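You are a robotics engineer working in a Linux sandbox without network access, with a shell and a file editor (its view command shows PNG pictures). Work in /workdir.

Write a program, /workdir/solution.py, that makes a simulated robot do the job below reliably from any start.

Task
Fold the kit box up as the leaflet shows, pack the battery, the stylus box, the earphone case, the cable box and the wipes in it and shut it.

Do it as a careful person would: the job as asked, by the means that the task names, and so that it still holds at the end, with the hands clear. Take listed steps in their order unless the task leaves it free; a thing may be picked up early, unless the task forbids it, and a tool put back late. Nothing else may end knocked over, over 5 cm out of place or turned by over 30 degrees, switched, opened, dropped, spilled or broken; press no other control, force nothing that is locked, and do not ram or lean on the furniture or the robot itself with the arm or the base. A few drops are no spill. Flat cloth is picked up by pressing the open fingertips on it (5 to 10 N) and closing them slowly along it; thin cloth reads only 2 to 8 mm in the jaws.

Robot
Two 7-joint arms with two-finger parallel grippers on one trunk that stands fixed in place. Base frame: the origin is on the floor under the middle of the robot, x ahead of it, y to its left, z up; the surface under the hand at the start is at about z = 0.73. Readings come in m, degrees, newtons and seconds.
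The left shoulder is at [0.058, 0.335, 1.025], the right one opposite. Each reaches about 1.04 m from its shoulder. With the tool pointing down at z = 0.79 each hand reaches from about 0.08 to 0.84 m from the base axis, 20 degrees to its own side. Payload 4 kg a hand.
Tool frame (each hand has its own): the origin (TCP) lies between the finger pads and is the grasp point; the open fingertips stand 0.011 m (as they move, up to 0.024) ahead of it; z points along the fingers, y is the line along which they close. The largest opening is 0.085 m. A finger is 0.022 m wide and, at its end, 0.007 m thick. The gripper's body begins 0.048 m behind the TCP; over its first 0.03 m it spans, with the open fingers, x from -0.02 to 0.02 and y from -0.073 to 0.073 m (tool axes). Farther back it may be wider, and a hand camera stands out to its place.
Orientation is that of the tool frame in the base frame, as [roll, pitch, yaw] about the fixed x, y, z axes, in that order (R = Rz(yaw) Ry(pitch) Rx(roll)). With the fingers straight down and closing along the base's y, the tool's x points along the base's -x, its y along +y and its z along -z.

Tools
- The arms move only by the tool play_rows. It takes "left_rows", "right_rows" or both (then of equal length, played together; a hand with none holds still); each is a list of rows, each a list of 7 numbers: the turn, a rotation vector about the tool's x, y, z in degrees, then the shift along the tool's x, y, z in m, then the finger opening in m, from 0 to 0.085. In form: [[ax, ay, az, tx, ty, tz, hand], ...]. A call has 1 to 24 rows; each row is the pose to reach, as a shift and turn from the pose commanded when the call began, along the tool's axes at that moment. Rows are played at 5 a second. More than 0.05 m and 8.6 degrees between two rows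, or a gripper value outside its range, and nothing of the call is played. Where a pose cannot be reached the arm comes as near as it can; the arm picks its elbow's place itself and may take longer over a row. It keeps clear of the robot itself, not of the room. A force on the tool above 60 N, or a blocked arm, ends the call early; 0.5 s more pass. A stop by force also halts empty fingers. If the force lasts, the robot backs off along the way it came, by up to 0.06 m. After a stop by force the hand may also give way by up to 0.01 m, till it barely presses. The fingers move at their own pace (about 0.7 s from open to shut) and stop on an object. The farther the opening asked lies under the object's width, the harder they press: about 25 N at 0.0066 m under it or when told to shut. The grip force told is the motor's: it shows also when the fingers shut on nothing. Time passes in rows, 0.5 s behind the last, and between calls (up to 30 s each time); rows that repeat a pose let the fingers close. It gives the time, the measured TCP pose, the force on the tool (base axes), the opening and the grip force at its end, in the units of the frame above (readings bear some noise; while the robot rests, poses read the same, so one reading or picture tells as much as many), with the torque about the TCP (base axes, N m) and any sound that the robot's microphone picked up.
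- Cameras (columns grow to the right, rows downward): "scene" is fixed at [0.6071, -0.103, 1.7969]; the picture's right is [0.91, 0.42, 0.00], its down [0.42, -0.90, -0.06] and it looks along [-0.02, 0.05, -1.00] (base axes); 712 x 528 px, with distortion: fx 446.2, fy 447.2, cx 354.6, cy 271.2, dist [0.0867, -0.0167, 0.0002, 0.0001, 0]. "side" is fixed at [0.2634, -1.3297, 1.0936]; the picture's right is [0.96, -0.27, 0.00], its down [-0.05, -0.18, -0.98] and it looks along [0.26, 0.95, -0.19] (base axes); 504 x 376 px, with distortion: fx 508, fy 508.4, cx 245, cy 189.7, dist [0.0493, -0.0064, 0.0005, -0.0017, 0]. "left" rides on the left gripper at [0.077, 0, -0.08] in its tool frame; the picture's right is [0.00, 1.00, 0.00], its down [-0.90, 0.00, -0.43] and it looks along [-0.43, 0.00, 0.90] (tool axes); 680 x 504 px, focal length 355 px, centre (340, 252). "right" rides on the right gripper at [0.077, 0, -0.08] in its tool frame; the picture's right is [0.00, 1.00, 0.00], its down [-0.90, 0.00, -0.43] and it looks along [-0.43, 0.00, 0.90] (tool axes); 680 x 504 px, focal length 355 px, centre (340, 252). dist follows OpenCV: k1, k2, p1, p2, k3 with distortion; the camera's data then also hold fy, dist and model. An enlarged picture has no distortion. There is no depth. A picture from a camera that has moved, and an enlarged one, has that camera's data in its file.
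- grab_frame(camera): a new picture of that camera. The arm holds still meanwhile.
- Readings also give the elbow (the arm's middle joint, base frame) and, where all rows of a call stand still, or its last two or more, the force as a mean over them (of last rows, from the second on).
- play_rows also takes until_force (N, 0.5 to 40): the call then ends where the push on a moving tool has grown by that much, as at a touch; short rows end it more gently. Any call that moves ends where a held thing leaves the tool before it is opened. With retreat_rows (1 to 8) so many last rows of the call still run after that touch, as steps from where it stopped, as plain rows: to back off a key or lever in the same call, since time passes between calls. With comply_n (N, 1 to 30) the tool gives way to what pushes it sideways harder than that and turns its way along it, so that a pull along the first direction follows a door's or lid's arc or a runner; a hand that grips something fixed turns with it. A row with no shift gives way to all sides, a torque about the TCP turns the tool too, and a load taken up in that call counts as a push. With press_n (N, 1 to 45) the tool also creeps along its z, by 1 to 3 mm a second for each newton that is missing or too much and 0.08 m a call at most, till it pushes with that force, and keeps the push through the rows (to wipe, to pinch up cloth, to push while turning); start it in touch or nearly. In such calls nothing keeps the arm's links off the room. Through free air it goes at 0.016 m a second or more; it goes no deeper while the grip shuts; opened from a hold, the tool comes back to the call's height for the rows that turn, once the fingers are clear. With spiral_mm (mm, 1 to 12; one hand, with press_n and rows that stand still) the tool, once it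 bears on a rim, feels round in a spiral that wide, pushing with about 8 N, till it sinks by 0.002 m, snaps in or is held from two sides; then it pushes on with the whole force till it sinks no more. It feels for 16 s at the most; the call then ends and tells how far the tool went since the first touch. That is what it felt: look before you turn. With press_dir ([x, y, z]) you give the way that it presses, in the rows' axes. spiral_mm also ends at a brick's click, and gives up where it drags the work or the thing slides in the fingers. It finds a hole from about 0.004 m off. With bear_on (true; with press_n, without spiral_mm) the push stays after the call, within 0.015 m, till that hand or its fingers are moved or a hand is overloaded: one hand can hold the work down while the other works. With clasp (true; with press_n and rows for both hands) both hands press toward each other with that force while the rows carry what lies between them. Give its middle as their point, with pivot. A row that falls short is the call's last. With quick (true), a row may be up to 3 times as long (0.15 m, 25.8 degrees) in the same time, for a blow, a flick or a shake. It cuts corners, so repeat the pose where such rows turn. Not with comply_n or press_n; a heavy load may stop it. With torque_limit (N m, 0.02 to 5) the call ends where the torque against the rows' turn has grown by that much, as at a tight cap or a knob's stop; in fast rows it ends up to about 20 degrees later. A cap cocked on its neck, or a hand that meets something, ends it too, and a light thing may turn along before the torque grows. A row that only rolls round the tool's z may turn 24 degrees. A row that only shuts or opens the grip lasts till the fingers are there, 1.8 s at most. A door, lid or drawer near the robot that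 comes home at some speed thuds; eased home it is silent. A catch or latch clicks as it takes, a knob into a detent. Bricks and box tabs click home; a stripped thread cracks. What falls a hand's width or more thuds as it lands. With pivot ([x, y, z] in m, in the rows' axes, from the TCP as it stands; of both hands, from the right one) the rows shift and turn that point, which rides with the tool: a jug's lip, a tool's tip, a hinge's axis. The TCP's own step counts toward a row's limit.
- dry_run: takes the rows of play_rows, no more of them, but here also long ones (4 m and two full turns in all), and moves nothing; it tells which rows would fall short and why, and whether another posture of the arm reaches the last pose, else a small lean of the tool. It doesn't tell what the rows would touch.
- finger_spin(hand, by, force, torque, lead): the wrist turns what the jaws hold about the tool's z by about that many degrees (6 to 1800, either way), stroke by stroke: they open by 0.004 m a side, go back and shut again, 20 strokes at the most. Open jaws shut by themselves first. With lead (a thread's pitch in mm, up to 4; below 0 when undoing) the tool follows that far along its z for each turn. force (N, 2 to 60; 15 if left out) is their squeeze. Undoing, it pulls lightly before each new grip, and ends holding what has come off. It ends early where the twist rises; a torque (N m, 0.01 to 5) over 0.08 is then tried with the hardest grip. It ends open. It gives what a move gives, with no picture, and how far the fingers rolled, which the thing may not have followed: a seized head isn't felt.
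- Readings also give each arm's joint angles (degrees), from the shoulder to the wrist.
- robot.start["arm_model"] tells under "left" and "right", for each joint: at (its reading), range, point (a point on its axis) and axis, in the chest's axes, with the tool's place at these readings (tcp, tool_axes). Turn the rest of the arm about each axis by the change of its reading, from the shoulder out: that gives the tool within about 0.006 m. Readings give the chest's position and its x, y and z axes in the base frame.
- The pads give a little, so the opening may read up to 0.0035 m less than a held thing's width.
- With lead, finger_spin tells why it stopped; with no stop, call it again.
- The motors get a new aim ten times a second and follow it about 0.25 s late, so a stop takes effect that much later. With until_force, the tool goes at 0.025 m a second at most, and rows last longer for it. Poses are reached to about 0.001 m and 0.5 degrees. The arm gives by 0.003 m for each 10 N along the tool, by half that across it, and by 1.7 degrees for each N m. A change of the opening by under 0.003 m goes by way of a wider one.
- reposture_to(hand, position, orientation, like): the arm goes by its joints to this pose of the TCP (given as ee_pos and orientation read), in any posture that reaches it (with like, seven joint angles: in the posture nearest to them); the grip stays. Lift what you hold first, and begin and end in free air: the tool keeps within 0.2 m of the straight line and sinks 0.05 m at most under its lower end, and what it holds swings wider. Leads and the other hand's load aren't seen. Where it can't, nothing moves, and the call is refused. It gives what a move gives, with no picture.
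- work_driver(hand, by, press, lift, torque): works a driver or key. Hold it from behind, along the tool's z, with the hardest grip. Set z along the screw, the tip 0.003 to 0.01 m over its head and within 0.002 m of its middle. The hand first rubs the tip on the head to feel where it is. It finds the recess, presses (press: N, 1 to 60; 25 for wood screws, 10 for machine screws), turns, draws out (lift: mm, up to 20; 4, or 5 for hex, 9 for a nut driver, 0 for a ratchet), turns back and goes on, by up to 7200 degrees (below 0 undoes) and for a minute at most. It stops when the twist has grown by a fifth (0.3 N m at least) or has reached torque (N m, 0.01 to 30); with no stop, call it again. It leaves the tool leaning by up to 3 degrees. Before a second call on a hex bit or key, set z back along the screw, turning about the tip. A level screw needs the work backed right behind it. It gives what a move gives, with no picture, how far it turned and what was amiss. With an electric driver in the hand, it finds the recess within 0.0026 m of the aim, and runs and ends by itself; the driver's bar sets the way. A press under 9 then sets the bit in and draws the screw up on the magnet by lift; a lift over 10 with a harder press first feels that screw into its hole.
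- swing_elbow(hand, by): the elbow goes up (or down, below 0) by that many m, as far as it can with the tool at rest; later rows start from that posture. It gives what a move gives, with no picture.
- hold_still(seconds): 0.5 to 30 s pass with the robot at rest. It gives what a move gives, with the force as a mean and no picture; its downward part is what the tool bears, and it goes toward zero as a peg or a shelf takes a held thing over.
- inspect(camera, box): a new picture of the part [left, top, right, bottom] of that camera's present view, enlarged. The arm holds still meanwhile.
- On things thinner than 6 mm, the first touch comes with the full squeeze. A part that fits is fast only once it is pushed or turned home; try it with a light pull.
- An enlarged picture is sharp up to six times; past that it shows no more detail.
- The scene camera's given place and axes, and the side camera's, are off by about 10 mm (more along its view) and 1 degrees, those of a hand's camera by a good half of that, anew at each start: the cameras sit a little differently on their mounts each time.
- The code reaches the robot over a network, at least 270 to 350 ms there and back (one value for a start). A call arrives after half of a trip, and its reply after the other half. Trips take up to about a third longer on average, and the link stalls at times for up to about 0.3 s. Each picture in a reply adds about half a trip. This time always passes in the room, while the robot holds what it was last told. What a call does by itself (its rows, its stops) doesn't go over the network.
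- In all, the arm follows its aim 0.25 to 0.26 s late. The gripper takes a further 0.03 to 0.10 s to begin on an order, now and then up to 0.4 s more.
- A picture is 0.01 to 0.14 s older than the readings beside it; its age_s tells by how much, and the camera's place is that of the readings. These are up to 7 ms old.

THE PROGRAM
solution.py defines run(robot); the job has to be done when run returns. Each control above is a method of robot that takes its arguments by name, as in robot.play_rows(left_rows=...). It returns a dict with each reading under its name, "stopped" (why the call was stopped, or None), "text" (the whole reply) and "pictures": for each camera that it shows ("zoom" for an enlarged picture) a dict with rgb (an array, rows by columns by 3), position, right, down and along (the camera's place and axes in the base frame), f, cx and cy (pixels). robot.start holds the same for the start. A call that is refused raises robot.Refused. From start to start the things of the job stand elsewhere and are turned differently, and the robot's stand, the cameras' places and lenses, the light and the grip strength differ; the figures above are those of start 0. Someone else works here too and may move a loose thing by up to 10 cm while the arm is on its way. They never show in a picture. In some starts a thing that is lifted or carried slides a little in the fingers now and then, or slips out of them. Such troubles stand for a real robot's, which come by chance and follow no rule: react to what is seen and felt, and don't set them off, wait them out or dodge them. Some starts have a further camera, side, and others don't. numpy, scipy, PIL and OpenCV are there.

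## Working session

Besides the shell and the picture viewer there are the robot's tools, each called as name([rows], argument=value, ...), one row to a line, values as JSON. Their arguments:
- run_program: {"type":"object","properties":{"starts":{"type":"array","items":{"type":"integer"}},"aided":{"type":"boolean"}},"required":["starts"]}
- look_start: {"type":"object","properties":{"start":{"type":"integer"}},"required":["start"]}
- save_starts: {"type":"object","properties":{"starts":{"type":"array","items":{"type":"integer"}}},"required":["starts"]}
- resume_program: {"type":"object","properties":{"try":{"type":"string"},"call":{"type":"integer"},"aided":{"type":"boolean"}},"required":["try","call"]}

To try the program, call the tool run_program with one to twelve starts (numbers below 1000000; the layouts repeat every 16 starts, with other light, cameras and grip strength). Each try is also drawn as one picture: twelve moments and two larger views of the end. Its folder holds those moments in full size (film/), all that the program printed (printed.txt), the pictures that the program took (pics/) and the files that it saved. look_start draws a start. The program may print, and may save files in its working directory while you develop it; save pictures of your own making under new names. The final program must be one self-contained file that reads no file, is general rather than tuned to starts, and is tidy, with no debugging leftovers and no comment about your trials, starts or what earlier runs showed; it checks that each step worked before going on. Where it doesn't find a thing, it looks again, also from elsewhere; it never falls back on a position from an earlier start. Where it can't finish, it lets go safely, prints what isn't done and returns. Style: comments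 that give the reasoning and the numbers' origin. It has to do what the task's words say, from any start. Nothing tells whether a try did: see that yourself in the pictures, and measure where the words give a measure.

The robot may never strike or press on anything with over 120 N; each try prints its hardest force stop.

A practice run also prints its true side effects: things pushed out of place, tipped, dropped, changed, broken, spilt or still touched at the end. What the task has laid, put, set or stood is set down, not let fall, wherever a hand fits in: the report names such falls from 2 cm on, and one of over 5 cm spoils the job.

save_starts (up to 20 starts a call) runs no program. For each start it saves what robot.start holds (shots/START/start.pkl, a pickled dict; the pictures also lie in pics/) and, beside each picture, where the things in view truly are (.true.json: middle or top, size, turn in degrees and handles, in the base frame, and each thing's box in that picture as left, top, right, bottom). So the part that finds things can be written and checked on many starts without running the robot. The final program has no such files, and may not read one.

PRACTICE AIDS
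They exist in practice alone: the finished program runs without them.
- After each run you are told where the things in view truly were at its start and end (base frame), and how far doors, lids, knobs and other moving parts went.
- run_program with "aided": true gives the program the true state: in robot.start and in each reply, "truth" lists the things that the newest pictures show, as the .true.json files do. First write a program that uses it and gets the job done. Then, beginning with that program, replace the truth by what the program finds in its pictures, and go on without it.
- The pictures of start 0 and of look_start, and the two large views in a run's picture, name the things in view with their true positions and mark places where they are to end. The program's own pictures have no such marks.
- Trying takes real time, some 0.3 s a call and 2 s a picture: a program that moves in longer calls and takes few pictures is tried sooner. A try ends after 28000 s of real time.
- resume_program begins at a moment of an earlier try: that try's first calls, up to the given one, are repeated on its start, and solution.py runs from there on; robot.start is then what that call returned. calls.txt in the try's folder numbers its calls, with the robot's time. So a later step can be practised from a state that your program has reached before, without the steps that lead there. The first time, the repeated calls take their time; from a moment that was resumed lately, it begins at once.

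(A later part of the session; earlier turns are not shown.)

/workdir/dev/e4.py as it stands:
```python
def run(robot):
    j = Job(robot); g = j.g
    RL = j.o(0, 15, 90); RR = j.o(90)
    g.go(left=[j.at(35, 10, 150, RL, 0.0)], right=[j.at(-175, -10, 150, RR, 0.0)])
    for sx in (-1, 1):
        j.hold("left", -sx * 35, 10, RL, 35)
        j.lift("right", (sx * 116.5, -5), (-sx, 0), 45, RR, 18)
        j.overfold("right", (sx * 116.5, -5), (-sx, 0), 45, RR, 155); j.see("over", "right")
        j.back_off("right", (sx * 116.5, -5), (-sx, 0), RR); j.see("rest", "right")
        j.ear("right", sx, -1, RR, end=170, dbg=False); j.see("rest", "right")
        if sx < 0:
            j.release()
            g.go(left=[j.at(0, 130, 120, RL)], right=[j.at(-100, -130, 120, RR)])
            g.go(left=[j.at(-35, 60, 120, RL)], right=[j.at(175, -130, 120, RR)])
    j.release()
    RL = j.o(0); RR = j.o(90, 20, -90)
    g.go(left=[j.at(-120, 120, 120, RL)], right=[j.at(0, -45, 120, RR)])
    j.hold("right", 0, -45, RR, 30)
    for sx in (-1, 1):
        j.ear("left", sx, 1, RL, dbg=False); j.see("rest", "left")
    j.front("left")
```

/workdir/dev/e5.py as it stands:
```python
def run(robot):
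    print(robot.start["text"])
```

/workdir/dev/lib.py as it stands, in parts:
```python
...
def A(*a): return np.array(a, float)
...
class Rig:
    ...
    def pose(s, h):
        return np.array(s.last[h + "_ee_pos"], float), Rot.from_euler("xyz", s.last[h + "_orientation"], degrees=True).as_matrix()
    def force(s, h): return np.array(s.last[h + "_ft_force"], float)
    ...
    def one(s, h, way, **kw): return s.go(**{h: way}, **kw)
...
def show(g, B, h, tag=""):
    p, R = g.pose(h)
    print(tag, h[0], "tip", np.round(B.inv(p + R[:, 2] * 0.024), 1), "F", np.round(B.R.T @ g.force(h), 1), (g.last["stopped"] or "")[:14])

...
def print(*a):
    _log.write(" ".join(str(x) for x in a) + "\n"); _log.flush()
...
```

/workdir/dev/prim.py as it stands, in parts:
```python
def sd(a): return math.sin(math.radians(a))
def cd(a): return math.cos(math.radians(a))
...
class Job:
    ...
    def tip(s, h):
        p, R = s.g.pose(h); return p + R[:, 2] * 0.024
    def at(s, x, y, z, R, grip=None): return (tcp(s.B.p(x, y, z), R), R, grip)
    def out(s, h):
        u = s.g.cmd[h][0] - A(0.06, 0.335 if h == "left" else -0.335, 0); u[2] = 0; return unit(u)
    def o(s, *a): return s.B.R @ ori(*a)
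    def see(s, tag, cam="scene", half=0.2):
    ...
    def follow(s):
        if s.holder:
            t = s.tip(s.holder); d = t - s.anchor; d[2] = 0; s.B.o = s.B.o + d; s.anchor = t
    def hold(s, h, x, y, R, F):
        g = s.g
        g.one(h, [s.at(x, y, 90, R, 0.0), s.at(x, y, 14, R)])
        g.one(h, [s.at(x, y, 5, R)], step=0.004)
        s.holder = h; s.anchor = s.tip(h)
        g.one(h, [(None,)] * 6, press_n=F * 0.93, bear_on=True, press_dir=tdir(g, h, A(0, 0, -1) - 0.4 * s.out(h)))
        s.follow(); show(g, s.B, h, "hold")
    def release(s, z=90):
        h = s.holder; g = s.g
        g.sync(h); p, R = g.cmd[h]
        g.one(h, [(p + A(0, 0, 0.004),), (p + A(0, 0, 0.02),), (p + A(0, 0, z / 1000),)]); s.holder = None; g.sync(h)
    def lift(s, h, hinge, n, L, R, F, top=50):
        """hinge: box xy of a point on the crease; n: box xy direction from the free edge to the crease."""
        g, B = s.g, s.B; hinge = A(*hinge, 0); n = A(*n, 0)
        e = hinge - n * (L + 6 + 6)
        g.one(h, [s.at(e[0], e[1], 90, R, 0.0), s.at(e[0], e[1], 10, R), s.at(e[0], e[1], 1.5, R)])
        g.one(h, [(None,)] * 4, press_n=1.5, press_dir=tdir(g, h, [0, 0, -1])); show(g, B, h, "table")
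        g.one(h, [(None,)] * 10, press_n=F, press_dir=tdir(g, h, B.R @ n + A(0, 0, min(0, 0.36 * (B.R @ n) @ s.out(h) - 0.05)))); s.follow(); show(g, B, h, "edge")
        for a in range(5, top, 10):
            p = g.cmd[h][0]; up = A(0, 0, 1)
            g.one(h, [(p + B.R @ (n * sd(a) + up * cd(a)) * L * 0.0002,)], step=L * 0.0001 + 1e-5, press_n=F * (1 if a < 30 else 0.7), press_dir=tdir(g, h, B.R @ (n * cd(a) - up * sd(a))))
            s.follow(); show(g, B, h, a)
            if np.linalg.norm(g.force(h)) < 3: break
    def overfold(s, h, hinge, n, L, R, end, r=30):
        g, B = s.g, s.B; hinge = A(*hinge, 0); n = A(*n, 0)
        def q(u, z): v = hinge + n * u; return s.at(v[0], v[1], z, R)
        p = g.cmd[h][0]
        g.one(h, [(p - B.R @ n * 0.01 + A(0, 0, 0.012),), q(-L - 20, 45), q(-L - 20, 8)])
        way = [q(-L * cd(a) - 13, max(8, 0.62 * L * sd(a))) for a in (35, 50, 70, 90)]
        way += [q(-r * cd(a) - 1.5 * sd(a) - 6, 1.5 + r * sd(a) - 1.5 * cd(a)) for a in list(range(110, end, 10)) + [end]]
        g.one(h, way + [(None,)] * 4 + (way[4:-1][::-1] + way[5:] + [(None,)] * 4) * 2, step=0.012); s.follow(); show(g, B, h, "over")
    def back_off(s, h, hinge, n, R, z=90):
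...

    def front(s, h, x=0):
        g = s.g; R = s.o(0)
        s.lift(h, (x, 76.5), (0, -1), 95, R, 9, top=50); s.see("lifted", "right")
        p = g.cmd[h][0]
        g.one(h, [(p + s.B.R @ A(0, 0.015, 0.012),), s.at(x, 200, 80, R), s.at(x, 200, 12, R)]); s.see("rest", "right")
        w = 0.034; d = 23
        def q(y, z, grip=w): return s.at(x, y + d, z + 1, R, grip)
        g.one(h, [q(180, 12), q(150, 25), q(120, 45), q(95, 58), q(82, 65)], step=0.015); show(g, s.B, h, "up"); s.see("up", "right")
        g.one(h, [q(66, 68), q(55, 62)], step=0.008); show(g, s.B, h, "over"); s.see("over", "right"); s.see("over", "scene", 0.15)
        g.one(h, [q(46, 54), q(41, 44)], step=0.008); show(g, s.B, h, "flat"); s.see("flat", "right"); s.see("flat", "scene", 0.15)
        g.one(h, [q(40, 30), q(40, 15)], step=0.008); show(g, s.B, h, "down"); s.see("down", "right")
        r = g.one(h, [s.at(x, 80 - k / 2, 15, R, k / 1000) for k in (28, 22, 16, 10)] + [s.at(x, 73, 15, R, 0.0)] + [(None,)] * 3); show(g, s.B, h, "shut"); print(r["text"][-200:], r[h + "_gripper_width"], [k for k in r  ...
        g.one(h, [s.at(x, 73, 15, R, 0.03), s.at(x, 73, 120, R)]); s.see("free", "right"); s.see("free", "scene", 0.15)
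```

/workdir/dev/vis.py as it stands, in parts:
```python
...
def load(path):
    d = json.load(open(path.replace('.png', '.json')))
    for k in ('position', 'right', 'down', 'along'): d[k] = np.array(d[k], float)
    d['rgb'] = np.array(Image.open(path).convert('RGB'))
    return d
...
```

View /workdir/start0/pics/000_scene.png

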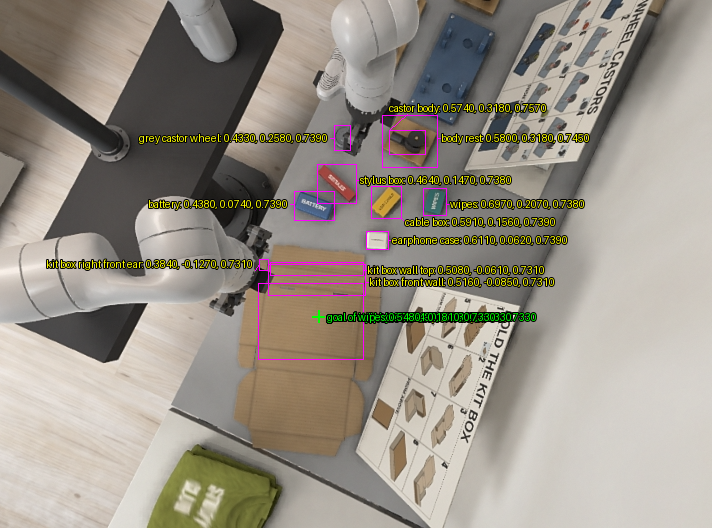

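```bash
cd /workdir; python3 - <<'E'
import re
s=open('dev/prim.py').read()
a=s.index("    def hold("); b=s.index("    def lift(")
s=s[:a]+'''    def hold(s, h, x, y, R, F):
        g = s.g
        g.one(h, [s.at(x, y, 90, R, 0.0), s.at(x, y, 12, R), s.at(x, y, 3, R)])
        s.holder = h; s.anchor = s.tip(h); s.touch = g.cmd[h][0]
        give = (A(0, 0, -0.6) - 0.27 * s.out(h)) / 1000
        g.one(h, [(s.touch + give * F * 0.8,), (None,), (None,)], step=0.006); show(g, s.B, h, "hold0")
        g.one(h, [(g.cmd[h][0] + give * (F - g.force(h)[2]),), (None,)], step=0.006)
        s.follow(); show(g, s.B, h, "hold")
    def release(s, z=90):
        h = s.holder; g = s.g
        p = g.pose(h)[0]
        g.one(h, [(p,), (p + A(0, 0, 0.008),)], step=0.008); s.follow(); s.holder = None
        g.one(h, [(p + A(0, 0, z / 1000),)])
'''+s[b:]
s=s.replace('s.follow(); show(g, B, h, a)\n','s.follow(); show(g, B, h, a); show(g, B, s.holder, "      ")\n')
s=s.replace("(way[4:-1][::-1] + way[5:] + [(None,)] * 4) * 2","(way[4:-1][::-1] + way[5:] + [(None,)] * 4) * 0")
a=s.index("    def front(")
s=s[:a]+'''    def front(s, h, x=0):
        g = s.g; R = s.o(0)
        s.lift(h, (x, 124), (0, -1), 47.5, R, 20, top=60); s.see("lifted", "right")
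        p = g.cmd[h][0]
        g.one(h, [(p + s.B.R @ A(0, 0.015, 0.012),), s.at(x, 150, 70, R, 0.075)]); s.see("rest", "right")
        g.one(h, [s.at(x, 145, 4, R), s.at(x, 135, 8, R, 0.04), s.at(x, 127, 16, R, 0.0), (None,), (None,)], step=0.02); show(g, s.B, h, "pinch"); print(g.last[h + "_gripper_width"]); s.see("pinch", "right")
        g.one(h, [s.at(x, 76.5 + 45 * cd(a) + 5 * (1 - a / 90), 16 + 45 * sd(a) + 2 * a / 90, R) for a in range(10, 91, 10)], step=0.02); show(g, s.B, h, "up"); s.see("up", "right")
        g.one(h, [s.at(x, 90, 70, R, 0.034), s.at(x, 100, 125, R)]); s.see("rest", "right")
    def roll(s, h, x=0):
        g = s.g; R = s.o(0)
        w = 0.034; d = 23
        def q(y, z, grip=w): return s.at(x, y + d, z + 1, R, grip)
        g.one(h, [q(150, 125), q(150, 60), q(95, 62), q(82, 68)], step=0.03); show(g, s.B, h, "up"); s.see("up", "right")
        g.one(h, [q(66, 68), q(55, 62)], step=0.008); show(g, s.B, h, "over"); s.see("over", "right"); s.see("over", "scene", 0.15)
        g.one(h, [q(46, 54), q(41, 44)], step=0.008); show(g, s.B, h, "flat"); s.see("flat", "right"); s.see("flat", "scene", 0.15)
        g.one(h, [q(40, 30), q(40, 15)], step=0.008); show(g, s.B, h, "down"); s.see("down", "right")
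        r = g.one(h, [s.at(x, 80 - k / 2, 15, R, k / 1000) for k in (28, 22, 16, 10)] + [s.at(x, 73, 15, R, 0.0)] + [(None,)] * 3); show(g, s.B, h, "shut"); print(r["text"][-200:], r[h + "_gripper_width"], [k for k in r if "sound" in k]); s.see("shut", "right")
        g.one(h, [s.at(x, 73, 15, R, 0.03), s.at(x, 73, 120, R)]); s.see("free", "right"); s.see("free", "scene", 0.15)
'''
open('dev/prim.py','w').write(s)
e=open('dev/e4.py').read()
open('dev/e5.py','w').write(e+'    j.roll("left")\n')
E
cat dev/lib.py dev/prim.py dev/e5.py > solution.py; cat dev/last
```

```text
#!/bin/bash
cd /workdir; d=$(ls -d runs/* | tail -1); echo $d; cut -c1-260 $d/log.txt; cat $d/printed.txt | tail -20
```

run_program(starts=[9,6], aided=true)

```text
start 9: the program ran to its end; ended at 154 s after 91 calls; force stops 0; side effects: kit box is still touched; picture: runs/015_start9/film.png
truly, at the start (base frame, m): kit box middle [0.531, -0.107, 0.731], turned 176.0 degrees; battery middle [0.468, 0.135, 0.739], turned -92.0 degrees; kit box inside top [0.531, -0.109, 0.733], turned 176.0 degrees; stylus box middle [0.417, 0.204, 0.738], turned -93.0 degrees; earphone case middle [0.603, 0.153, 0.739], turned -146.0 degrees; cable box middle [0.536, 0.283, 0.739], turned -73.0 degrees; wipes middle [0.727, 0.13, 0.738], turned 111.0 degrees; grey castor wheel middle [0.433, 0.308, 0.739], turned -90.0 degrees; castor body middle [0.574, 0.368, 0.757], turned -90.0 degrees; grey castor wheel middle [0.433, 0.392, 0.739], turned -90.0 degrees; kit box right side middle [0.392, -0.098, 0.731], turned to 0.0 degrees (shut 90.0, open 0.0); body rest middle [0.58, 0.368, 0.745], turned -90.0 degrees; kit box right front ear middle [0.399, 0.004, 0.731], turned to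 -0.0 degrees (shut 90.0, open 0.0); kit box front wall middle [0.538, -0.008, 0.731], turned to -0.0 degrees (shut 90.0, open 0.0); kit box right back ear middle [0.385, -0.196, 0.731], turned to 0.0 degrees (shut 90.0, open 0.0); kit box wall top middle [0.539, 0.018, 0.731], turned to -0.0 degrees (shut 90.0, open 0.0)
truly, at the end (base frame, m): kit box middle [0.535, -0.113, 0.731], turned 175.0 degrees; battery middle [0.468, 0.135, 0.739], turned -92.0 degrees; kit box inside top [0.535, -0.114, 0.733], turned 175.0 degrees; stylus box middle [0.417, 0.204, 0.738], turned -93.0 degrees; earphone case middle [0.603, 0.153, 0.739], turned -146.0 degrees; cable box middle [0.536, 0.283, 0.739], turned -73.0 degrees; wipes middle [0.727, 0.13, 0.738], turned 111.0 degrees; kit box back wall middle [0.526, -0.212, 0.732], turned to 0.3 degrees (shut 90.0, open 0.0); kit box right back ear middle [0.431, -0.18, 0.76], turned to 84.9 degrees (shut 90.0, open 0.0); kit box left back ear middle [0.627, -0.197, 0.76], turned to 83.0 degrees (shut 90.0, open 0.0); kit box inner wall middle [0.546, 0.02, 0.771], turned to 40.4 degrees (shut 90.0, open 0.0); kit box right side middle [0.413, -0.102, 0.753], turned to 74.6 degrees (shut 90.0, open 0.0); kit box wall top middle [0.545, 0.009, 0.749], turned to 8.1 degrees (shut 90.0, open 0.0); kit box front wall middle [0.543, -0.015, 0.739], turned to 20.4 degrees (shut 90.0, open 0.0); kit box left side middle [0.658, -0.123, 0.753], turned to 72.5 degrees (shut 90.0, open 0.0); kit box lid middle [0.519, -0.305, 0.732], turned to -0.3 degrees (shut 90.0, open 0.0)
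truly, parts that move: kit box right side turns from 90 (shut) to 0 (open) degrees: 0 at the start, 0 to 145.2 on the way, 74.6 at the end; kit box right front ear turns from 90 (shut) to 0 (open) degrees: -0 at the start, -24.3 to 146.3 on the way, 75.2 at the end; kit box front wall turns from 90 (shut) to 0 (open) degrees: -0 at the start, -0.3 to 49.2 on the way, 20.4 at the end; kit box right back ear turns from 90 (shut) to 0 (open) degrees: 0 at the start, -24.3 to 159.4 on the way, 84.9 at the end; kit box wall top turns from 90 (shut) to 0 (open) degrees: -0 at the start, -0 to 22.8 on the way, 8.1 at the end; kit box left side turns from 90 (shut) to 0 (open) degrees: 0 at the start, 0 to 144.6 on the way, 72.5 at the end; kit box back wall turns from 90 (shut) to 0 (open) degrees: -0 at the start, -0 to 0.3 on the way, 0.3 at the end; kit box left front ear turns from 90 (shut) to 0 (open) degrees: -0 at the start, -22.6 to 146.6 on the way, 78 at the end

start 6: the program ran to its end; ended at 107 s after 80 calls; force stops 0; side effects: kit box is still touched; picture: runs/015_start6/film.png
truly, at the start (base frame, m): kit box middle [0.478, -0.038, 0.731], turned 174.0 degrees; battery middle [0.391, 0.168, 0.739], turned -89.0 degrees; kit box inside top [0.478, -0.039, 0.733], turned 174.0 degrees; stylus box middle [0.393, 0.27, 0.738], turned -86.0 degrees; earphone case middle [0.516, 0.198, 0.739], turned -140.0 degrees; cable box middle [0.5, 0.298, 0.739], turned 143.0 degrees; wipes middle [0.6, 0.227, 0.738], turned -164.0 degrees; castor body middle [0.524, 0.417, 0.757], turned -90.0 degrees; body rest middle [0.53, 0.418, 0.745], turned -90.0 degrees; grey castor wheel middle [0.383, 0.358, 0.739], turned -90.0 degrees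; grey castor wheel middle [0.383, 0.442, 0.739], turned -90.0 degrees; castor stem middle [0.383, 0.515, 0.758], turned -90.0 degrees; kit box back wall middle [0.469, -0.137, 0.731], turned to -0.0 degrees (shut 90.0, open 0.0); kit box left side middle [0.617, -0.051, 0.731], turned to 0.0 degrees (shut 90.0, open 0.0); kit box left back ear middle [0.607, -0.149, 0.731], turned to 0.0 degrees (shut 90.0, open 0.0); brake disc middle [0.367, 0.558, 0.752], turned -90.0 degrees
truly, at the end (base frame, m): kit box middle [0.441, -0.036, 0.731], turned 175.0 degrees; battery middle [0.391, 0.168, 0.739], turned -89.0 degrees; kit box inside top [0.441, -0.037, 0.733], turned 175.0 degrees; stylus box middle [0.393, 0.27, 0.738], turned -86.0 degrees; earphone case middle [0.516, 0.198, 0.739], turned -140.0 degrees; cable box middle [0.5, 0.298, 0.739], turned 143.0 degrees; wipes middle [0.6, 0.227, 0.738], turned -164.0 degrees; kit box back wall middle [0.433, -0.134, 0.731], turned to 0.1 degrees (shut 90.0, open 0.0); kit box lid middle [0.425, -0.228, 0.731], turned to -0.1 degrees (shut 90.0, open 0.0); kit box right back ear middle [0.294, -0.123, 0.732], turned to 0.1 degrees (shut 90.0, open 0.0); kit box right side middle [0.302, -0.024, 0.732], turned to 0.1 degrees (shut 90.0, open 0.0); kit box left back ear middle [0.571, -0.145, 0.732], turned to 0.2 degrees (shut 90.0, open 0.0); kit box left side middle [0.58, -0.047, 0.732], turned to 0.1 degrees (shut 90.0, open 0.0); kit box front wall middle [0.449, 0.063, 0.732], turned to -0.0 degrees (shut 90.0, open 0.0); kit box wall top middle [0.451, 0.089, 0.732], turned to -0.0 degrees (shut 90.0, open 0.0); kit box right lid wing middle [0.296, -0.221, 0.731], turned to 0.0 degrees (shut 90.0, open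 0.0)
truly, parts that move: kit box back wall turns from 90 (shut) to 0 (open) degrees: -0 at the start, -0 to 0.1 on the way, 0.1 at the end; kit box left side turns from 90 (shut) to 0 (open) degrees: 0 at the start, -0.1 to 0.1 on the way, 0.1 at the end; kit box left back ear turns from 90 (shut) to 0 (open) degrees: 0 at the start, 0 to 0.2 on the way, 0.2 at the end; kit box inner wall turns from 90 (shut) to 0 (open) degrees: 0 at the start, 0 to 0 on the way, -0 at the end; kit box right side turns from 90 (shut) to 0 (open) degrees: 0 at the start, 0 to 0.1 on the way, 0.1 at the end; kit box wall top turns from 90 (shut) to 0 (open) degrees: -0 at the start, -0 to -0 on the way, -0 at the end; kit box front wall turns from 90 (shut) to 0 (open) degrees: -0 at the start, -0 to -0 on the way, -0 at the end; kit box right back ear turns from 90 (shut) to 0 (open) degrees: 0 at the start, 0 to 0.1 on the way, 0.1 at the end
```

```bash
cd /workdir; ls runs | tail -3; for d in $(ls -d runs/* | tail -2); do echo == $d; sed -E 's/ [A-Z]+=-?0\b//g' $(find $d -name log.txt) | cut -c1-170; done
```

```text
014_start9
015_start6
015_start9
== runs/015_start6
SHORT ['left hand out of reach, approached as far as the arm can: row 7 (row 7: joint 6, 7 at its end (1 is at the shoulder); short by 0.009 m and 4.0 degrees)']
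SHORT ['left hand out of reach, approached as far as the arm can: row 1 (row 1: joint 6, 7 at its end (1 is at the shoulder); short by 0.019 m and 7.0 degrees)']
hold0 l tip [-13.1 298.7 185.8] F [-0.  -0.7 -0.8] 
hold l tip [ -7.1 299.3 164.4] F [ 0.  -0.2 -0.4] 
SHORT ['right hand out of reach, approached as far as the arm can: row 5 (row 5: the arm would meet the other arm; short by 0.023 m and 7.0 degrees)']
table r tip [-77.  -16.7 165.2] F [-0.5  0.   0.6] 
edge r tip [-16.8 -16.  165.1] F [-0.3  0.4  0.6] 
5 r tip [ -3.8 -16.4 173.7] F [0.3 0.4 0. ] 
       l tip [ -7.1 299.3 164.4] F [-0.1  0.3  0.6] 
SHORT ['right hand out of reach, approached as far as the arm can: row 3 (row 3: the arm would meet the other arm; short by 0.019 m and 3.0 degrees)']
SHORT ['right hand out of reach, approached as far as the arm can: row 1 (row 1: the arm would meet the other arm; short by 0.011 m and 2.0 degrees)']
over r tip [-67.1 -13.1 141.6] F [ 0.   0.7 -1.5] 
    over [([0.478, -0.038, 0.731], 174.0, 0)] 
SHORT ['right hand out of reach, approached as far as the arm can: row 1 (row 1: the arm would meet the other arm; short by 0.019 m and 3.0 degrees)']
    rest [([0.478, -0.038, 0.731], 174.0, 0)] 
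ear r tip [-98.  -42.8  13. ] F [-0.1 -0.5  0.1] 
    rest [([0.478, -0.038, 0.731], 174.0, 0)] 
SHORT ['left hand out of reach, approached as far as the arm can: row 2 (row 2: joint 6, 7 at its end (1 is at the shoulder); short by 0.011 m and 0.0 degrees)']
SHORT ['left hand out of reach, approached as far as the arm can: row 1 (row 1: joint 6, 7 at its end (1 is at the shoulder); short by 0.012 m and 7.0 degrees)']
SHORT ['left hand out of reach, approached as far as the arm can: row 1 (row 1: joint 6, 7 at its end (1 is at the shoulder); short by 0.016 m and 7.0 degrees)']
SHORT ['left hand out of reach, approached as far as the arm can: row 1 (row 1: joint 6, 7 at its end (1 is at the shoulder); short by 0.02 m and 7.0 degrees)']
hold0 l tip [-33.5 300.6 222.8] F [0.1 0.3 0.4] 
hold l tip [-25.4 300.  201.7] F [-0.2 -0.2 -1.2] 
table r tip [173.6  -5.3   2.9] F [-0.7 -0.8  2.2] 
edge r tip [148.   -4.7   2.5] F [ 5.7  0.8 15. ] 
5 r tip [136.6  -5.1   2.7] F [2.1 1.5 6. ] 
       l tip [-25.4 300.  202. ] F [ 1.1 -0.2 -0.1] 
15 r tip [123.8  -5.7   5.9] F [-0.1  0.2  0.3] 
       l tip [-25.4 300.  201.9] F [-0.3  0.5  0.2] 
over r tip [95.6 -5.4 15.5] F [0.6 0.9 1.1] 
    over [([0.441, -0.036, 0.732], 175.0, 0)] 
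    rest [([0.441, -0.036, 0.732], 175.0, 0)] 
ear r tip [ 99.6 -43.2  13.5] F [-0.7  0.3  0.2] 
    rest [([0.441, -0.036, 0.732], 175.0, 0)] 
SHORT ['left hand out of reach, approached as far as the arm can: row 2 (row 2: joint 6, 7 at its end (1 is at the shoulder); short by 0.011 m and 0.0 degrees)']
SHORT ['left hand out of reach, approached as far as the arm can: row 1 (row 1: joint 6, 7 at its end (1 is at the shoulder); short by 0.015 m and 7.0 degrees)']
hold0 r tip [ -0.8 -44.    6.2] F [ 2.7  0.9 33.5] 
hold r tip [ -0.7 -44.1   6.2] F [ 2.1  2.3 29.1] 
SHORT ['left hand out of reach, approached as far as the arm can: row 1 (row 1: joint 6, 7 at its end (1 is at the shoulder); short by 0.019 m and 7.0 degrees)']
SHORT ['left hand out of reach, approached as far as the arm can: row 1 (row 1: joint 6, 7 at its end (1 is at the shoulder); short by 0.018 m and 7.0 degrees)']
ear l tip [ -4.3 302.2 278. ] F [-0.1 -0.   0.6] 
SHORT ['left hand out of reach, approached as far as the arm can: row 1 (row 1: joint 6, 7 at its end (1 is at the shoulder); short by 0.021 m and 7.0 degrees)']
    rest [([0.441, -0.035, 0.731], 175.0, 0)] 
SHORT ['left hand out of reach, approached as far as the arm can: row 1 (row 1: joint 6, 7 at its end (1 is at the shoulder); short by 0.019 m and 7.0 degrees)']
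SHORT ['left hand out of reach, approached as far as the arm can: row 1 (row 1: joint 6, 7 at its end (1 is at the shoulder); short by 0.019 m and 7.0 degrees)']
ear l tip [ -7.3 301.2 273.3] F [-0.4 -0.6 -0.3] 
SHORT ['left hand out of reach, approached as far as the arm can: row 1 (row 1: joint 6, 7 at its end (1 is at the shoulder); short by 0.022 m and 7.0 degrees)']
    rest [([0.441, -0.035, 0.731], 175.0, 0)] 
SHORT ['left hand out of reach, approached as far as the arm can: row 1 (row 1: joint 6, 7 at its end (1 is at the shoulder); short by 0.013 m and 7.0 degrees)']
table l tip [ -7.6 301.9 268.6] F [-1.2  0.9  0.8] 
SHORT ['left hand out of reach, approached as far as the arm can: row 2 (row 2: joint 6, 7 at its end (1 is at the shoulder); short by 0.0 m and 0.0 degrees)']
edge l tip [ -9.1 296.3 267.8] F [ 0.9 -0.7 -0.3] 
SHORT ['left hand out of reach, approached as far as the arm can: row 1 (row 1: joint 6, 7 at its end (1 is at the shoulder); short by 0.004 m and 0.0 degrees)']
5 l tip [ -9.3 295.5 268. ] F [ 0.1 -0.7 -0.4] 
       r tip [ -1.8 -44.7   6.2] F [ 3.1  0.6 29.8] 
    lifted [([0.441, -0.035, 0.731], 175.0, 0)] 
SHORT ['left hand out of reach, approached as far as the arm can: row 2 (row 2: joint 6, 7 at its end (1 is at the shoulder); short by 0.015 m and 7.0 degrees)']
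    rest [([0.441, -0.035, 0.731], 175.0, 0)] 
SHORT ['left hand out of reach, approached as far as the arm can: row 1 (row 1: joint 6, 7 at its end (1 is at the shoulder); short by 0.018 m and 7.0 degrees)']
pinch l tip [ -9.9 309.2 277. ] F [ 0.6 -0.1  0.4] 
0.0754
    pinch [([0.441, -0.035, 0.731], 175.0, 0)] 
SHORT ['left hand out of reach, approached as far as the arm can: row 1 (row 1: joint 6, 7 at its end (1 is at the shoulder); short by 0.018 m and 7.0 degrees)']
up l tip [-10.7 309.4 275. ] F [ 0.3  0.  -0.2] 
    up [([0.441, -0.035, 0.731], 175.0, 0)] 
SHORT ['left hand out of reach, approached as far as the arm can: row 1 (row 1: joint 6, 7 at its end (1 is at the shoulder); short by 0.019 m and 8.0 degrees)']
    rest [([0.441, -0.035, 0.731], 175.0, 0)] 
SHORT ['left hand out of reach, approached as far as the arm can: row 1 (row 1: joint 6, 7 at its end (1 is at the shoulder); short by 0.013 m and 8.0 degrees)']
up l tip [-11.6 309.6 273.1] F [ 0.3 -0.6  0.6] 
    up [([0.441, -0.035, 0.731], 175.0, 0)] 
SHORT ['left hand out of reach, approached as far as the arm can: row 1 (row 1: joint 6, 7 at its end (1 is at the shoulder); short by 0.007 m and 3.0 degrees)']
over l tip [-12.8 309.1 272.1] F [ 0.1 -0.6  1.1] 
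    over [([0.441, -0.035, 0.731], 175.0, 0)] 
    over [([0.441, -0.035, 0.731], 175.0, 0)] 
SHORT ['left hand out of reach, approached as far as the arm can: row 1 (row 1: joint 6, 7 at its end (1 is at the shoulder); short by 0.008 m and 3.0 degrees)']
flat l tip [-13.2 309.3 270.8] F [-0.2 -0.8 -0.4] 
    flat [([0.441, -0.035, 0.731], 175.0, 0)] 
    flat [([0.441, -0.035, 0.731], 175.0, 0)] 
SHORT ['left hand out of reach, approached as far as the arm can: row 1 (row 1: joint 6, 7 at its end (1 is at the shoulder); short by 0.007 m and 3.0 degrees)']
down l tip [-13.6 309.4 270.2] F [-0.3 -0.4  0.8] 
    down [([0.441, -0.036, 0.731], 175.0, 0)] 
SHORT ['left hand out of reach, approached as far as the arm can: row 1 (row 1: joint 6, 7 at its end (1 is at the shoulder); short by 0.023 m and 8.0 degrees)']
shut l tip [-14.8 310.  268.3] F [-0.2 -0.1 -0.3] 
82, -0.474, 1.1916]
left joints allow a turn about the tool's z of: [360.0, 0.0]
chest position: [-0.0003, 0.0001, 1.0248]
chest axes: [[1.0, 0.0, 0.0004], [0.0, 1.0, -0.0001], [-0.0004, 0.0001, 1.0]] 0.028 []
    shut [([0.441, -0.036, 0.731], 175.0, 0)] 
SHORT ['left hand out of reach, approached as far as the arm can: row 1 (row 1: joint 6, 7 at its end (1 is at the shoulder); short by 0.021 m and 8.0 degrees)']
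    free [([0.441, -0.036, 0.731], 175.0, 0)] 
    free [([0.441, -0.036, 0.731], 175.0, 0)] 
== runs/015_start9
hold0 l tip [35.   9.5  3. ] F [ 3.5 -3.4 17.2] 
hold l tip [34.8  9.4  2.9] F [ 1.8 -1.6 31.4] 
table r tip [-175.    -5.1   -0.1] F [-0.2  0.9  0.1] 
edge r tip [-165.9   -5.2   -0.1] F [-17.    1.6   6.9] 
5 r tip [-164.2   -6.7    6.1] F [-13.3   1.7  -0.4] 
       l tip [34.8  9.4  3. ] F [ 3.  -1.7 30.2] 
15 r tip [-162.3   -7.1   13.6] F [-16.    0.8   0.1] 
       l tip [34.8  9.4  3. ] F [ 4.5 -2.9 29.7] 
25 r tip [-156.9   -7.7   24.2] F [-17.1  -0.2   6.2] 
       l tip [34.8  9.4  2.7] F [ 5.3 -2.2 29.1] 
35 r tip [-149.4   -7.2   33.6] F [-10.6  -0.8   5.7] 
       l tip [34.8  9.4  2.7] F [ 4.9 -1.6 29.5] 
45 r tip [-140.2   -7.2   40.4] F [-7.4 -1.4  6.6] 
       l tip [34.8  9.4  2.7] F [ 4.8 -1.8 29.9] 
over r tip [-95.8  -4.5  18.5] F [-9.5 -2.3  9.9] 
    over RBE=-24 RFE=-24 RS=145 [([0.535, -0.107, 0.731], 177.0, 0)] 
    rest RBE=-8 RFE=-8 RS=78 [([0.535, -0.107, 0.731], 177.0, 0)] 
ear r tip [-94.5 -42.2  11.9] F [ 1.  -0.4  0.8] 
    rest RBE=85 RS=70 [([0.535, -0.107, 0.731], 177.0, 0)] 
hold0 l tip [-35.    9.1   2.9] F [ 1.4 -0.9 23.7] 
hold l tip [-35.    9.1   2.9] F [-0.4 -0.9 33.2] 
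table r tip [179.2  -5.3   0.4] F [ 0.1 -0.6  0.5] 
edge r tip [166.6  -6.4   0.2] F [16.1  0.6  4.7] 
5 r tip [165.8  -7.3   4. ] F [16.   0.4  0.1] 
       l tip [-35.    9.1   2.8] F [-4.4 -1.1 33.5] 
15 r tip [163.8  -7.6  12.8] F [17.6  0.3  0.8] 
       l tip [-35.    9.1   2.8] F [-4.2  1.2 34.5] 
25 r tip [159.1  -7.6  23.3] F [15.4 -0.5  3.8] 
       l tip [-35.    9.1   2.8] F [-4.8  0.7 34.6] 
35 r tip [153.4  -7.6  31.5] F [11.3 -1.5  6.1] 
       l tip [-35.    9.1   2.8] F [-4.5  0.2 34.9] 
45 r tip [145.3  -7.4  37.9] F [ 8.4 -2.6  6.6] 
       l tip [-35.    9.1   2.8] F [-4.3  0.7 34.8] 
over r tip [98.4 -4.4 18.3] F [11.4 -0.8  7.5] 
    over LBE=-22 LFE=-23 LS=145 RBE=85 RFE=-8 RS=70 [([0.531, -0.107, 0.731], 176.0, 0)] 
    rest LBE=-7 LFE=-7 LS=78 RBE=85 RFE=-8 RS=70 [([0.531, -0.107, 0.731], 176.0, 0)] 
ear r tip [ 91.  -41.    7.1] F [-0.3  0.4 -0.2] 
    rest LBE=83 LS=72 RBE=85 RFE=-8 RS=70 [([0.531, -0.107, 0.731], 176.0, 0)] 
hold0 r tip [ -7.9 -43.2   5.8] F [-1.4 -0.5 43.4] 
hold r tip [ -7.9 -43.2   6. ] F [-2.5 -0.4 28.9] 
ear l tip [-89.   52.5  14.6] F [0.2 0.4 0.3] 
    rest LBE=83 LS=72 RBE=85 RFE=75 RS=75 [([0.532, -0.107, 0.731], 176.0, 0)] 
ear l tip [89.5 52.7 14.5] F [0.6 0.8 0.4] 
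    rest LBE=83 LFE=78 LS=72 RBE=85 RS=75 [([0.532, -0.107, 0.731], 176.0, 0)] 
table l tip [  1.1 181.9  -0.1] F [-1.2  0.5  1.1] 
edge l tip [  2.7 175.5   0. ] F [-0.8 18.7  6.1] 
5 l tip [  2.  174.7   7. ] F [ 0.7 17.5  1.7] 
       r tip [ -8.9 -43.1   5.8] F [-2.7 -6.1 28.9] 
15 l tip [  2.  172.   17.2] F [ 0.1 19.1  3.8] 
       r tip [ -8.9 -43.1   5.8] F [-2.  -7.5 28.6] 
25 l tip [  2.2 166.1  27.1] F [-0.9 18.3  5.1] 
       r tip [ -8.9 -43.1   5.8] F [-3.4 -8.1 28.8] 
35 l tip [  2.2 156.9  37.7] F [ 1.6 10.4  5.7] 
       r tip [ -8.9 -43.1   5.7] F [-2.4 -9.1 28.9] 
45 l tip [ -1.2 139.3  41.1] F [-0.7 -1.  -1.3] 
       r tip [ -8.9 -43.1   5.7] F [-1.9 -6.9 28.1] 
    lifted IW=17 LBE=83 LFE=78 RBE=85 RFE=75 RS=75 WT=6 [([0.532, -0.112, 0.731], 176.0, 0)] 
    rest IW=17 LBE=83 LFE=78 RBE=85 RFE=75 RS=75 WT=6 [([0.533, -0.112, 0.731], 176.0, 0)] 
pinch l tip [  5.4 125.5  33.8] F [-2.   1.8 25.4] 
0.0033
    pinch IW=80 LBE=83 LFE=78 RBE=85 RFE=75 RS=75 WT=7 [([0.534, -0.116, 0.731], 175.0, 0)] 
up l tip [ 2.6 84.9 66.3] F [-0.5  8.3  7. ] 
    up FW=49 IW=64 LBE=83 LFE=78 RBE=85 RFE=75 RS=75 WT=16 [([0.534, -0.116, 0.731], 175.0, 0)] 
    rest FW=21 IW=40 LBE=83 LS=72 RBE=85 RS=75 WT=8 [([0.534, -0.115, 0.731], 175.0, 0)] 
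up l tip [ -0.1 106.2  68.6] F [0.2 0.3 0. ] 
    up FW=20 IW=40 LBE=83 LFE=78 RBE=85 RFE=75 RS=75 WT=8 [([0.534, -0.114, 0.731], 175.0, 0)] 
over l tip [ 0.6 78.6 62.4] F [-1.1  0.   0.3] 
    over FW=20 IW=40 LBE=83 LFE=78 RBE=85 RFE=75 RS=75 WT=8 [([0.535, -0.114, 0.731], 175.0, 0)] 
    over FW=20 IW=40 LBE=83 LFE=78 RBE=85 RFE=75 RS=75 WT=8 [([0.535, -0.114, 0.731], 175.0, 0)] 
flat l tip [ 2.2 67.  45.8] F [0.2 3.8 2. ] 
    flat FW=20 IW=40 LBE=83 LFE=78 RBE=85 RFE=75 RS=75 WT=8 [([0.535, -0.114, 0.731], 175.0, 0)] 
    flat FW=20 IW=40 LBE=83 LFE=78 RBE=85 RFE=75 RS=75 WT=8 [([0.535, -0.114, 0.731], 175.0, 0)] 
down l tip [ 1.2 64.  16.1] F [ 0.5 -1.2 -0.1] 
    down FW=20 IW=40 LBE=83 LFE=78 RBE=85 RFE=75 RS=75 WT=8 [([0.535, -0.113, 0.731], 175.0, 0)] 
shut l tip [ 0.6 74.8 14.7] F [ 0.2 -0.4  0.2] 
 [0.3701, -0.3682, 1.3054]
left joints allow a turn about the tool's z of: [240.0, -170.0]
chest position: [-0.0003, 0.0, 1.0248]
chest axes: [[1.0, 0.0, 0.0005], [0.0, 1.0, 0.0], [-0.0005, 0.0, 1.0]] 0.0 []
    shut FW=20 IW=40 LBE=83 LFE=78 RBE=85 RFE=75 RS=75 WT=8 [([0.535, -0.113, 0.731], 175.0, 0)] 
    free FW=20 IW=40 LBE=83 LS=72 RBE=85 RS=75 WT=8 [([0.535, -0.113, 0.731], 175.0, 0)] 
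    free FW=20 IW=40 LBE=83 LS=72 RBE=85 RS=75 WT=8 [([0.535, -0.113, 0.731], 175.0, 0)] 
```

```bash
cd /workdir; cat dev/kin.py; python3 - <<'E'
import pickle,numpy as np
np.set_printoptions(suppress=True,linewidth=200)
for n in range(16):
    s=pickle.load(open(f'shots/{n}/start.pkl','rb'))
    print(n,'side' in s['pictures'], np.round(s['left_ee_pos'],2),np.round(s['left_orientation']),np.round(s['left_joint angles']),'|',np.round(s['right_ee_pos'],2),np.round(s['right_orientation']),np.round(s['right_joint angles']))
m=s['arm_model']
print(m.keys()); 
for h in ('left','right'):
    print(h,{k:v for k,v in m[h].items() if k!='joints'} if isinstance(m[h],dict) else m[h])
    for j in m[h].get('joints',[]): print(j)
print([k for k in s.keys()])
E
```

```text
import numpy as np, pickle
from scipy.spatial.transform import Rotation as Rot
MODEL = pickle.load(open('/workdir/shots/9/start.pkl', 'rb'))['arm_model']
CHEST = np.array([0, 0, 1.0248])
def fk(h, q, model=MODEL):
    m = model[h]; R = np.eye(3); t = np.zeros(3); ax = []; pt = []
    for i in range(7):
        a = R @ np.array(m['axis'][i]); a /= np.linalg.norm(a); p = R @ np.array(m['point'][i]) + t
        ax.append(a); pt.append(p + CHEST)
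        Q = Rot.from_rotvec(a * np.radians(q[i] - m['at'][i])).as_matrix()
        R = Q @ R; t = Q @ (t - p) + p
    return R @ np.array(m['tcp']) + t + CHEST, R @ np.array(m['tool_axes']).T, np.array(ax), np.array(pt)
def jac(h, q):
    p, R, ax, pt = fk(h, q)
    return np.vstack([np.cross(ax, p - pt).T, ax.T]), p, R
0 True [0.5  0.22 0.97] [-180.    0. -180.] [-18.  33. -53.  90.  27.  71. 141.] | [ 0.44 -0.13  1.05] [180.   0. 180.] [  2.  21. -37.  84.  13.  79. 140.]
1 True [0.51 0.18 0.98] [-180.    0. -180.] [ -6.  32. -39.  84.  20.  71. 144.] | [ 0.49 -0.24  1.07] [-180.    0. -180.] [-30.  32. -71.  80.  30.  88. 141.]
2 True [0.5  0.21 0.97] [-180.    0. -180.] [-13.  31. -45.  89.  23.  70. 144.] | [ 0.43 -0.17  1.07] [180.   0. 180.] [-11.  18. -47.  86.  13.  81. 144.]
3 True [0.52 0.17 1.02] [-180.    0. -180.] [ -5.  31. -41.  79.  20.  78. 144.] | [ 0.49 -0.24  1.04] [-180.    0. -180.] [-24.  28. -56.  84.  23.  80. 147.]
4 True [0.48 0.26 1.04] [180.   0. 180.] [-16.  20. -36.  87.  12.  77. 160.] | [ 0.51 -0.18  1.04] [-180.    0.  180.] [ -8.  30. -45.  76.  21.  82. 144.]
5 True [0.51 0.36 1.03] [180.   0. 180.] [  28.   25.   49.   86.  -19.   78. -158.] | [ 0.44 -0.15  1.05] [180.   0. 180.] [ -2.  20. -39.  87.  12.  78. 142.]
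6 True [0.5  0.38 0.98] [-180.    0. -180.] [  32.   29.   60.   94.  -26.   72. -147.] | [ 0.54 -0.09  1.02] [180.   0. 180.] [ 11.  36. -31.  66.  18.  83. 140.]
7 True [0.56 0.37 0.98] [180.   0. 180.] [  16.   31.   34.   82.  -18.   72. -160.] | [ 0.44 -0.12  1.06] [-180.    0. -180.] [  4.  22. -36.  81.  13.  81. 140.]
8 True [0.51 0.46 1.07] [180.   0. 180.] [  17.   27.   56.   76.  -22.   88. -144.] | [ 0.45 -0.09  1.03] [180.   0. 180.] [ 13.  24. -28.  82.  11.  77. 138.]
9 True [0.48 0.25 1.02] [ 180.    0. -180.] [-30.  30. -63.  88.  27.  78. 144.] | [ 0.45 -0.09  1.05] [ 180.    0. -180.] [ 17.  23. -23.  79.   9.  79. 140.]
10 True [0.5  0.38 1.  ] [-180.    0.  180.] [  36.   34.   71.   90.  -32.   79. -142.] | [ 0.45 -0.07  1.05] [-180.    0. -180.] [ 22.  24. -17.  77.   7.  81. 141.]
11 True [0.51 0.37 0.96] [ 180.    0. -180.] [  23.   26.   42.   94.  -19.   67. -157.] | [ 0.53 -0.11  1.02] [-180.    0. -180.] [  7.  33. -31.  70.  17.  81. 143.]
12 True [0.52 0.14 0.99] [ 180.    0. -180.] [  1.  34. -37.  78.  20.  75. 142.] | [ 0.47 -0.28  1.04] [-180.    0.  180.] [-40.  37. -82.  89.  36.  86. 137.]
13 True [0.5  0.21 0.98] [ 180.    0. -180.] [-17.  33. -53.  88.  27.  72. 140.] | [ 0.47 -0.27  1.05] [-180.    0. -180.] [-36.  34. -78.  86.  34.  86. 139.]
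14 True [0.52 0.17 0.99] [-180.    0.  180.] [ -2.  30. -35.  81.  18.  74. 146.] | [ 0.51 -0.18  1.04] [-180.    0. -180.] [ -7.  28. -41.  76.  18.  82. 147.]
15 True [0.46 0.29 1.04] [-180.    0. -180.] [133. -46.  80.  93.  46.  95. 128.] | [ 0.45 -0.08  1.04] [ 180.    0. -180.] [ 17.  24. -23.  80.   9.  78. 140.]
dict_keys(['left', 'right'])
left {'at': [133.3, -46.23, 80.18, 93.29, 45.56, 94.77, 127.47], 'range': [[-175.0, 175.0], [-126.0, 126.0], [-175.0, 175.0], [2.0, 145.0], [-175.0, 175.0], [-117.0, 117.0], [-175.0, 175.0]], 'point': [[0.06, 0.33, -0.1284], [0.0639, 0.3263, 0.0], [0.1727, 0.4325, 0.1455], [0.2731, 0.5407, 0.2956], [0.3959, 0.3735, 0.3175], [0.46, 0.2897, 0.3263], [0.4599, 0.2895, 0.1589]], 'axis': [[0.0, 0.0, -1.0], [0.7278, -0.6858, 0.0], [0.4952, 0.5256, 0.6918], [0.5915, 0.3792, -0.7115], [0.6069, -0.7904, 0.0833], [0.7932, 0.609, 0.0], [0.0001, -0.0001, -1.0]], 'slides': [False, False, False, False, False, False, False], 'tcp': [0.4599, 0.2895, 0.0168], 'tool_axes': [[-1.0, -0.0008, -0.0001], [-0.0008, 1.0, -0.0001], [0.0001, -0.0001, -1.0]]}
right {'at': [17.26, 23.83, -22.93, 79.73, 9.25, 78.28, 139.71], 'range': [[-175.0, 175.0], [-126.0, 126.0], [-175.0, 175.0], [2.0, 145.0], [-175.0, 175.0], [-117.0, 117.0], [-175.0, 175.0]], 'point': [[0.06, -0.33, -0.1284], [0.0616, -0.3351, 0.0], [0.1447, -0.316, 0.1924], [0.2219, -0.2858, 0.3859], [0.3736, -0.1489, 0.3446], [0.4526, -0.0816, 0.323], [0.4525, -0.0815, 0.1556]], 'axis': [[0.0, 0.0, 1.0], [-0.2968, 0.9549, 0.0], [-0.3859, -0.1199, -0.9147], [-0.6136, 0.7737, 0.1574], [-0.7466, -0.6335, 0.2031], [-0.6469, 0.7625, 0.0001], [0.0, -0.0001, 1.0]], 'slides': [False, False, False, False, False, False, False], 'tcp': [0.4525, -0.0815, 0.0135], 'tool_axes': [[-1.0, -0.0003, 0.0], [-0.0003, 1.0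, 0.0001], [0.0, 0.0001, -1.0]]}
['stopped', 'text', 'time', 'left_ee_pos', 'left_orientation', 'left_ft_force', 'left_wrist_torque', 'left_gripper_width', 'left_finger_force', 'left_joint angles', 'left_elbow', 'right_ee_pos', 'right_orientation', 'right_ft_force', 'right_wrist_torque', 'right_gripper_width', 'right_finger_force', 'right_joint angles', 'right_elbow', 'chest position', 'chest axes', 'pictures', 'arm_model']
```

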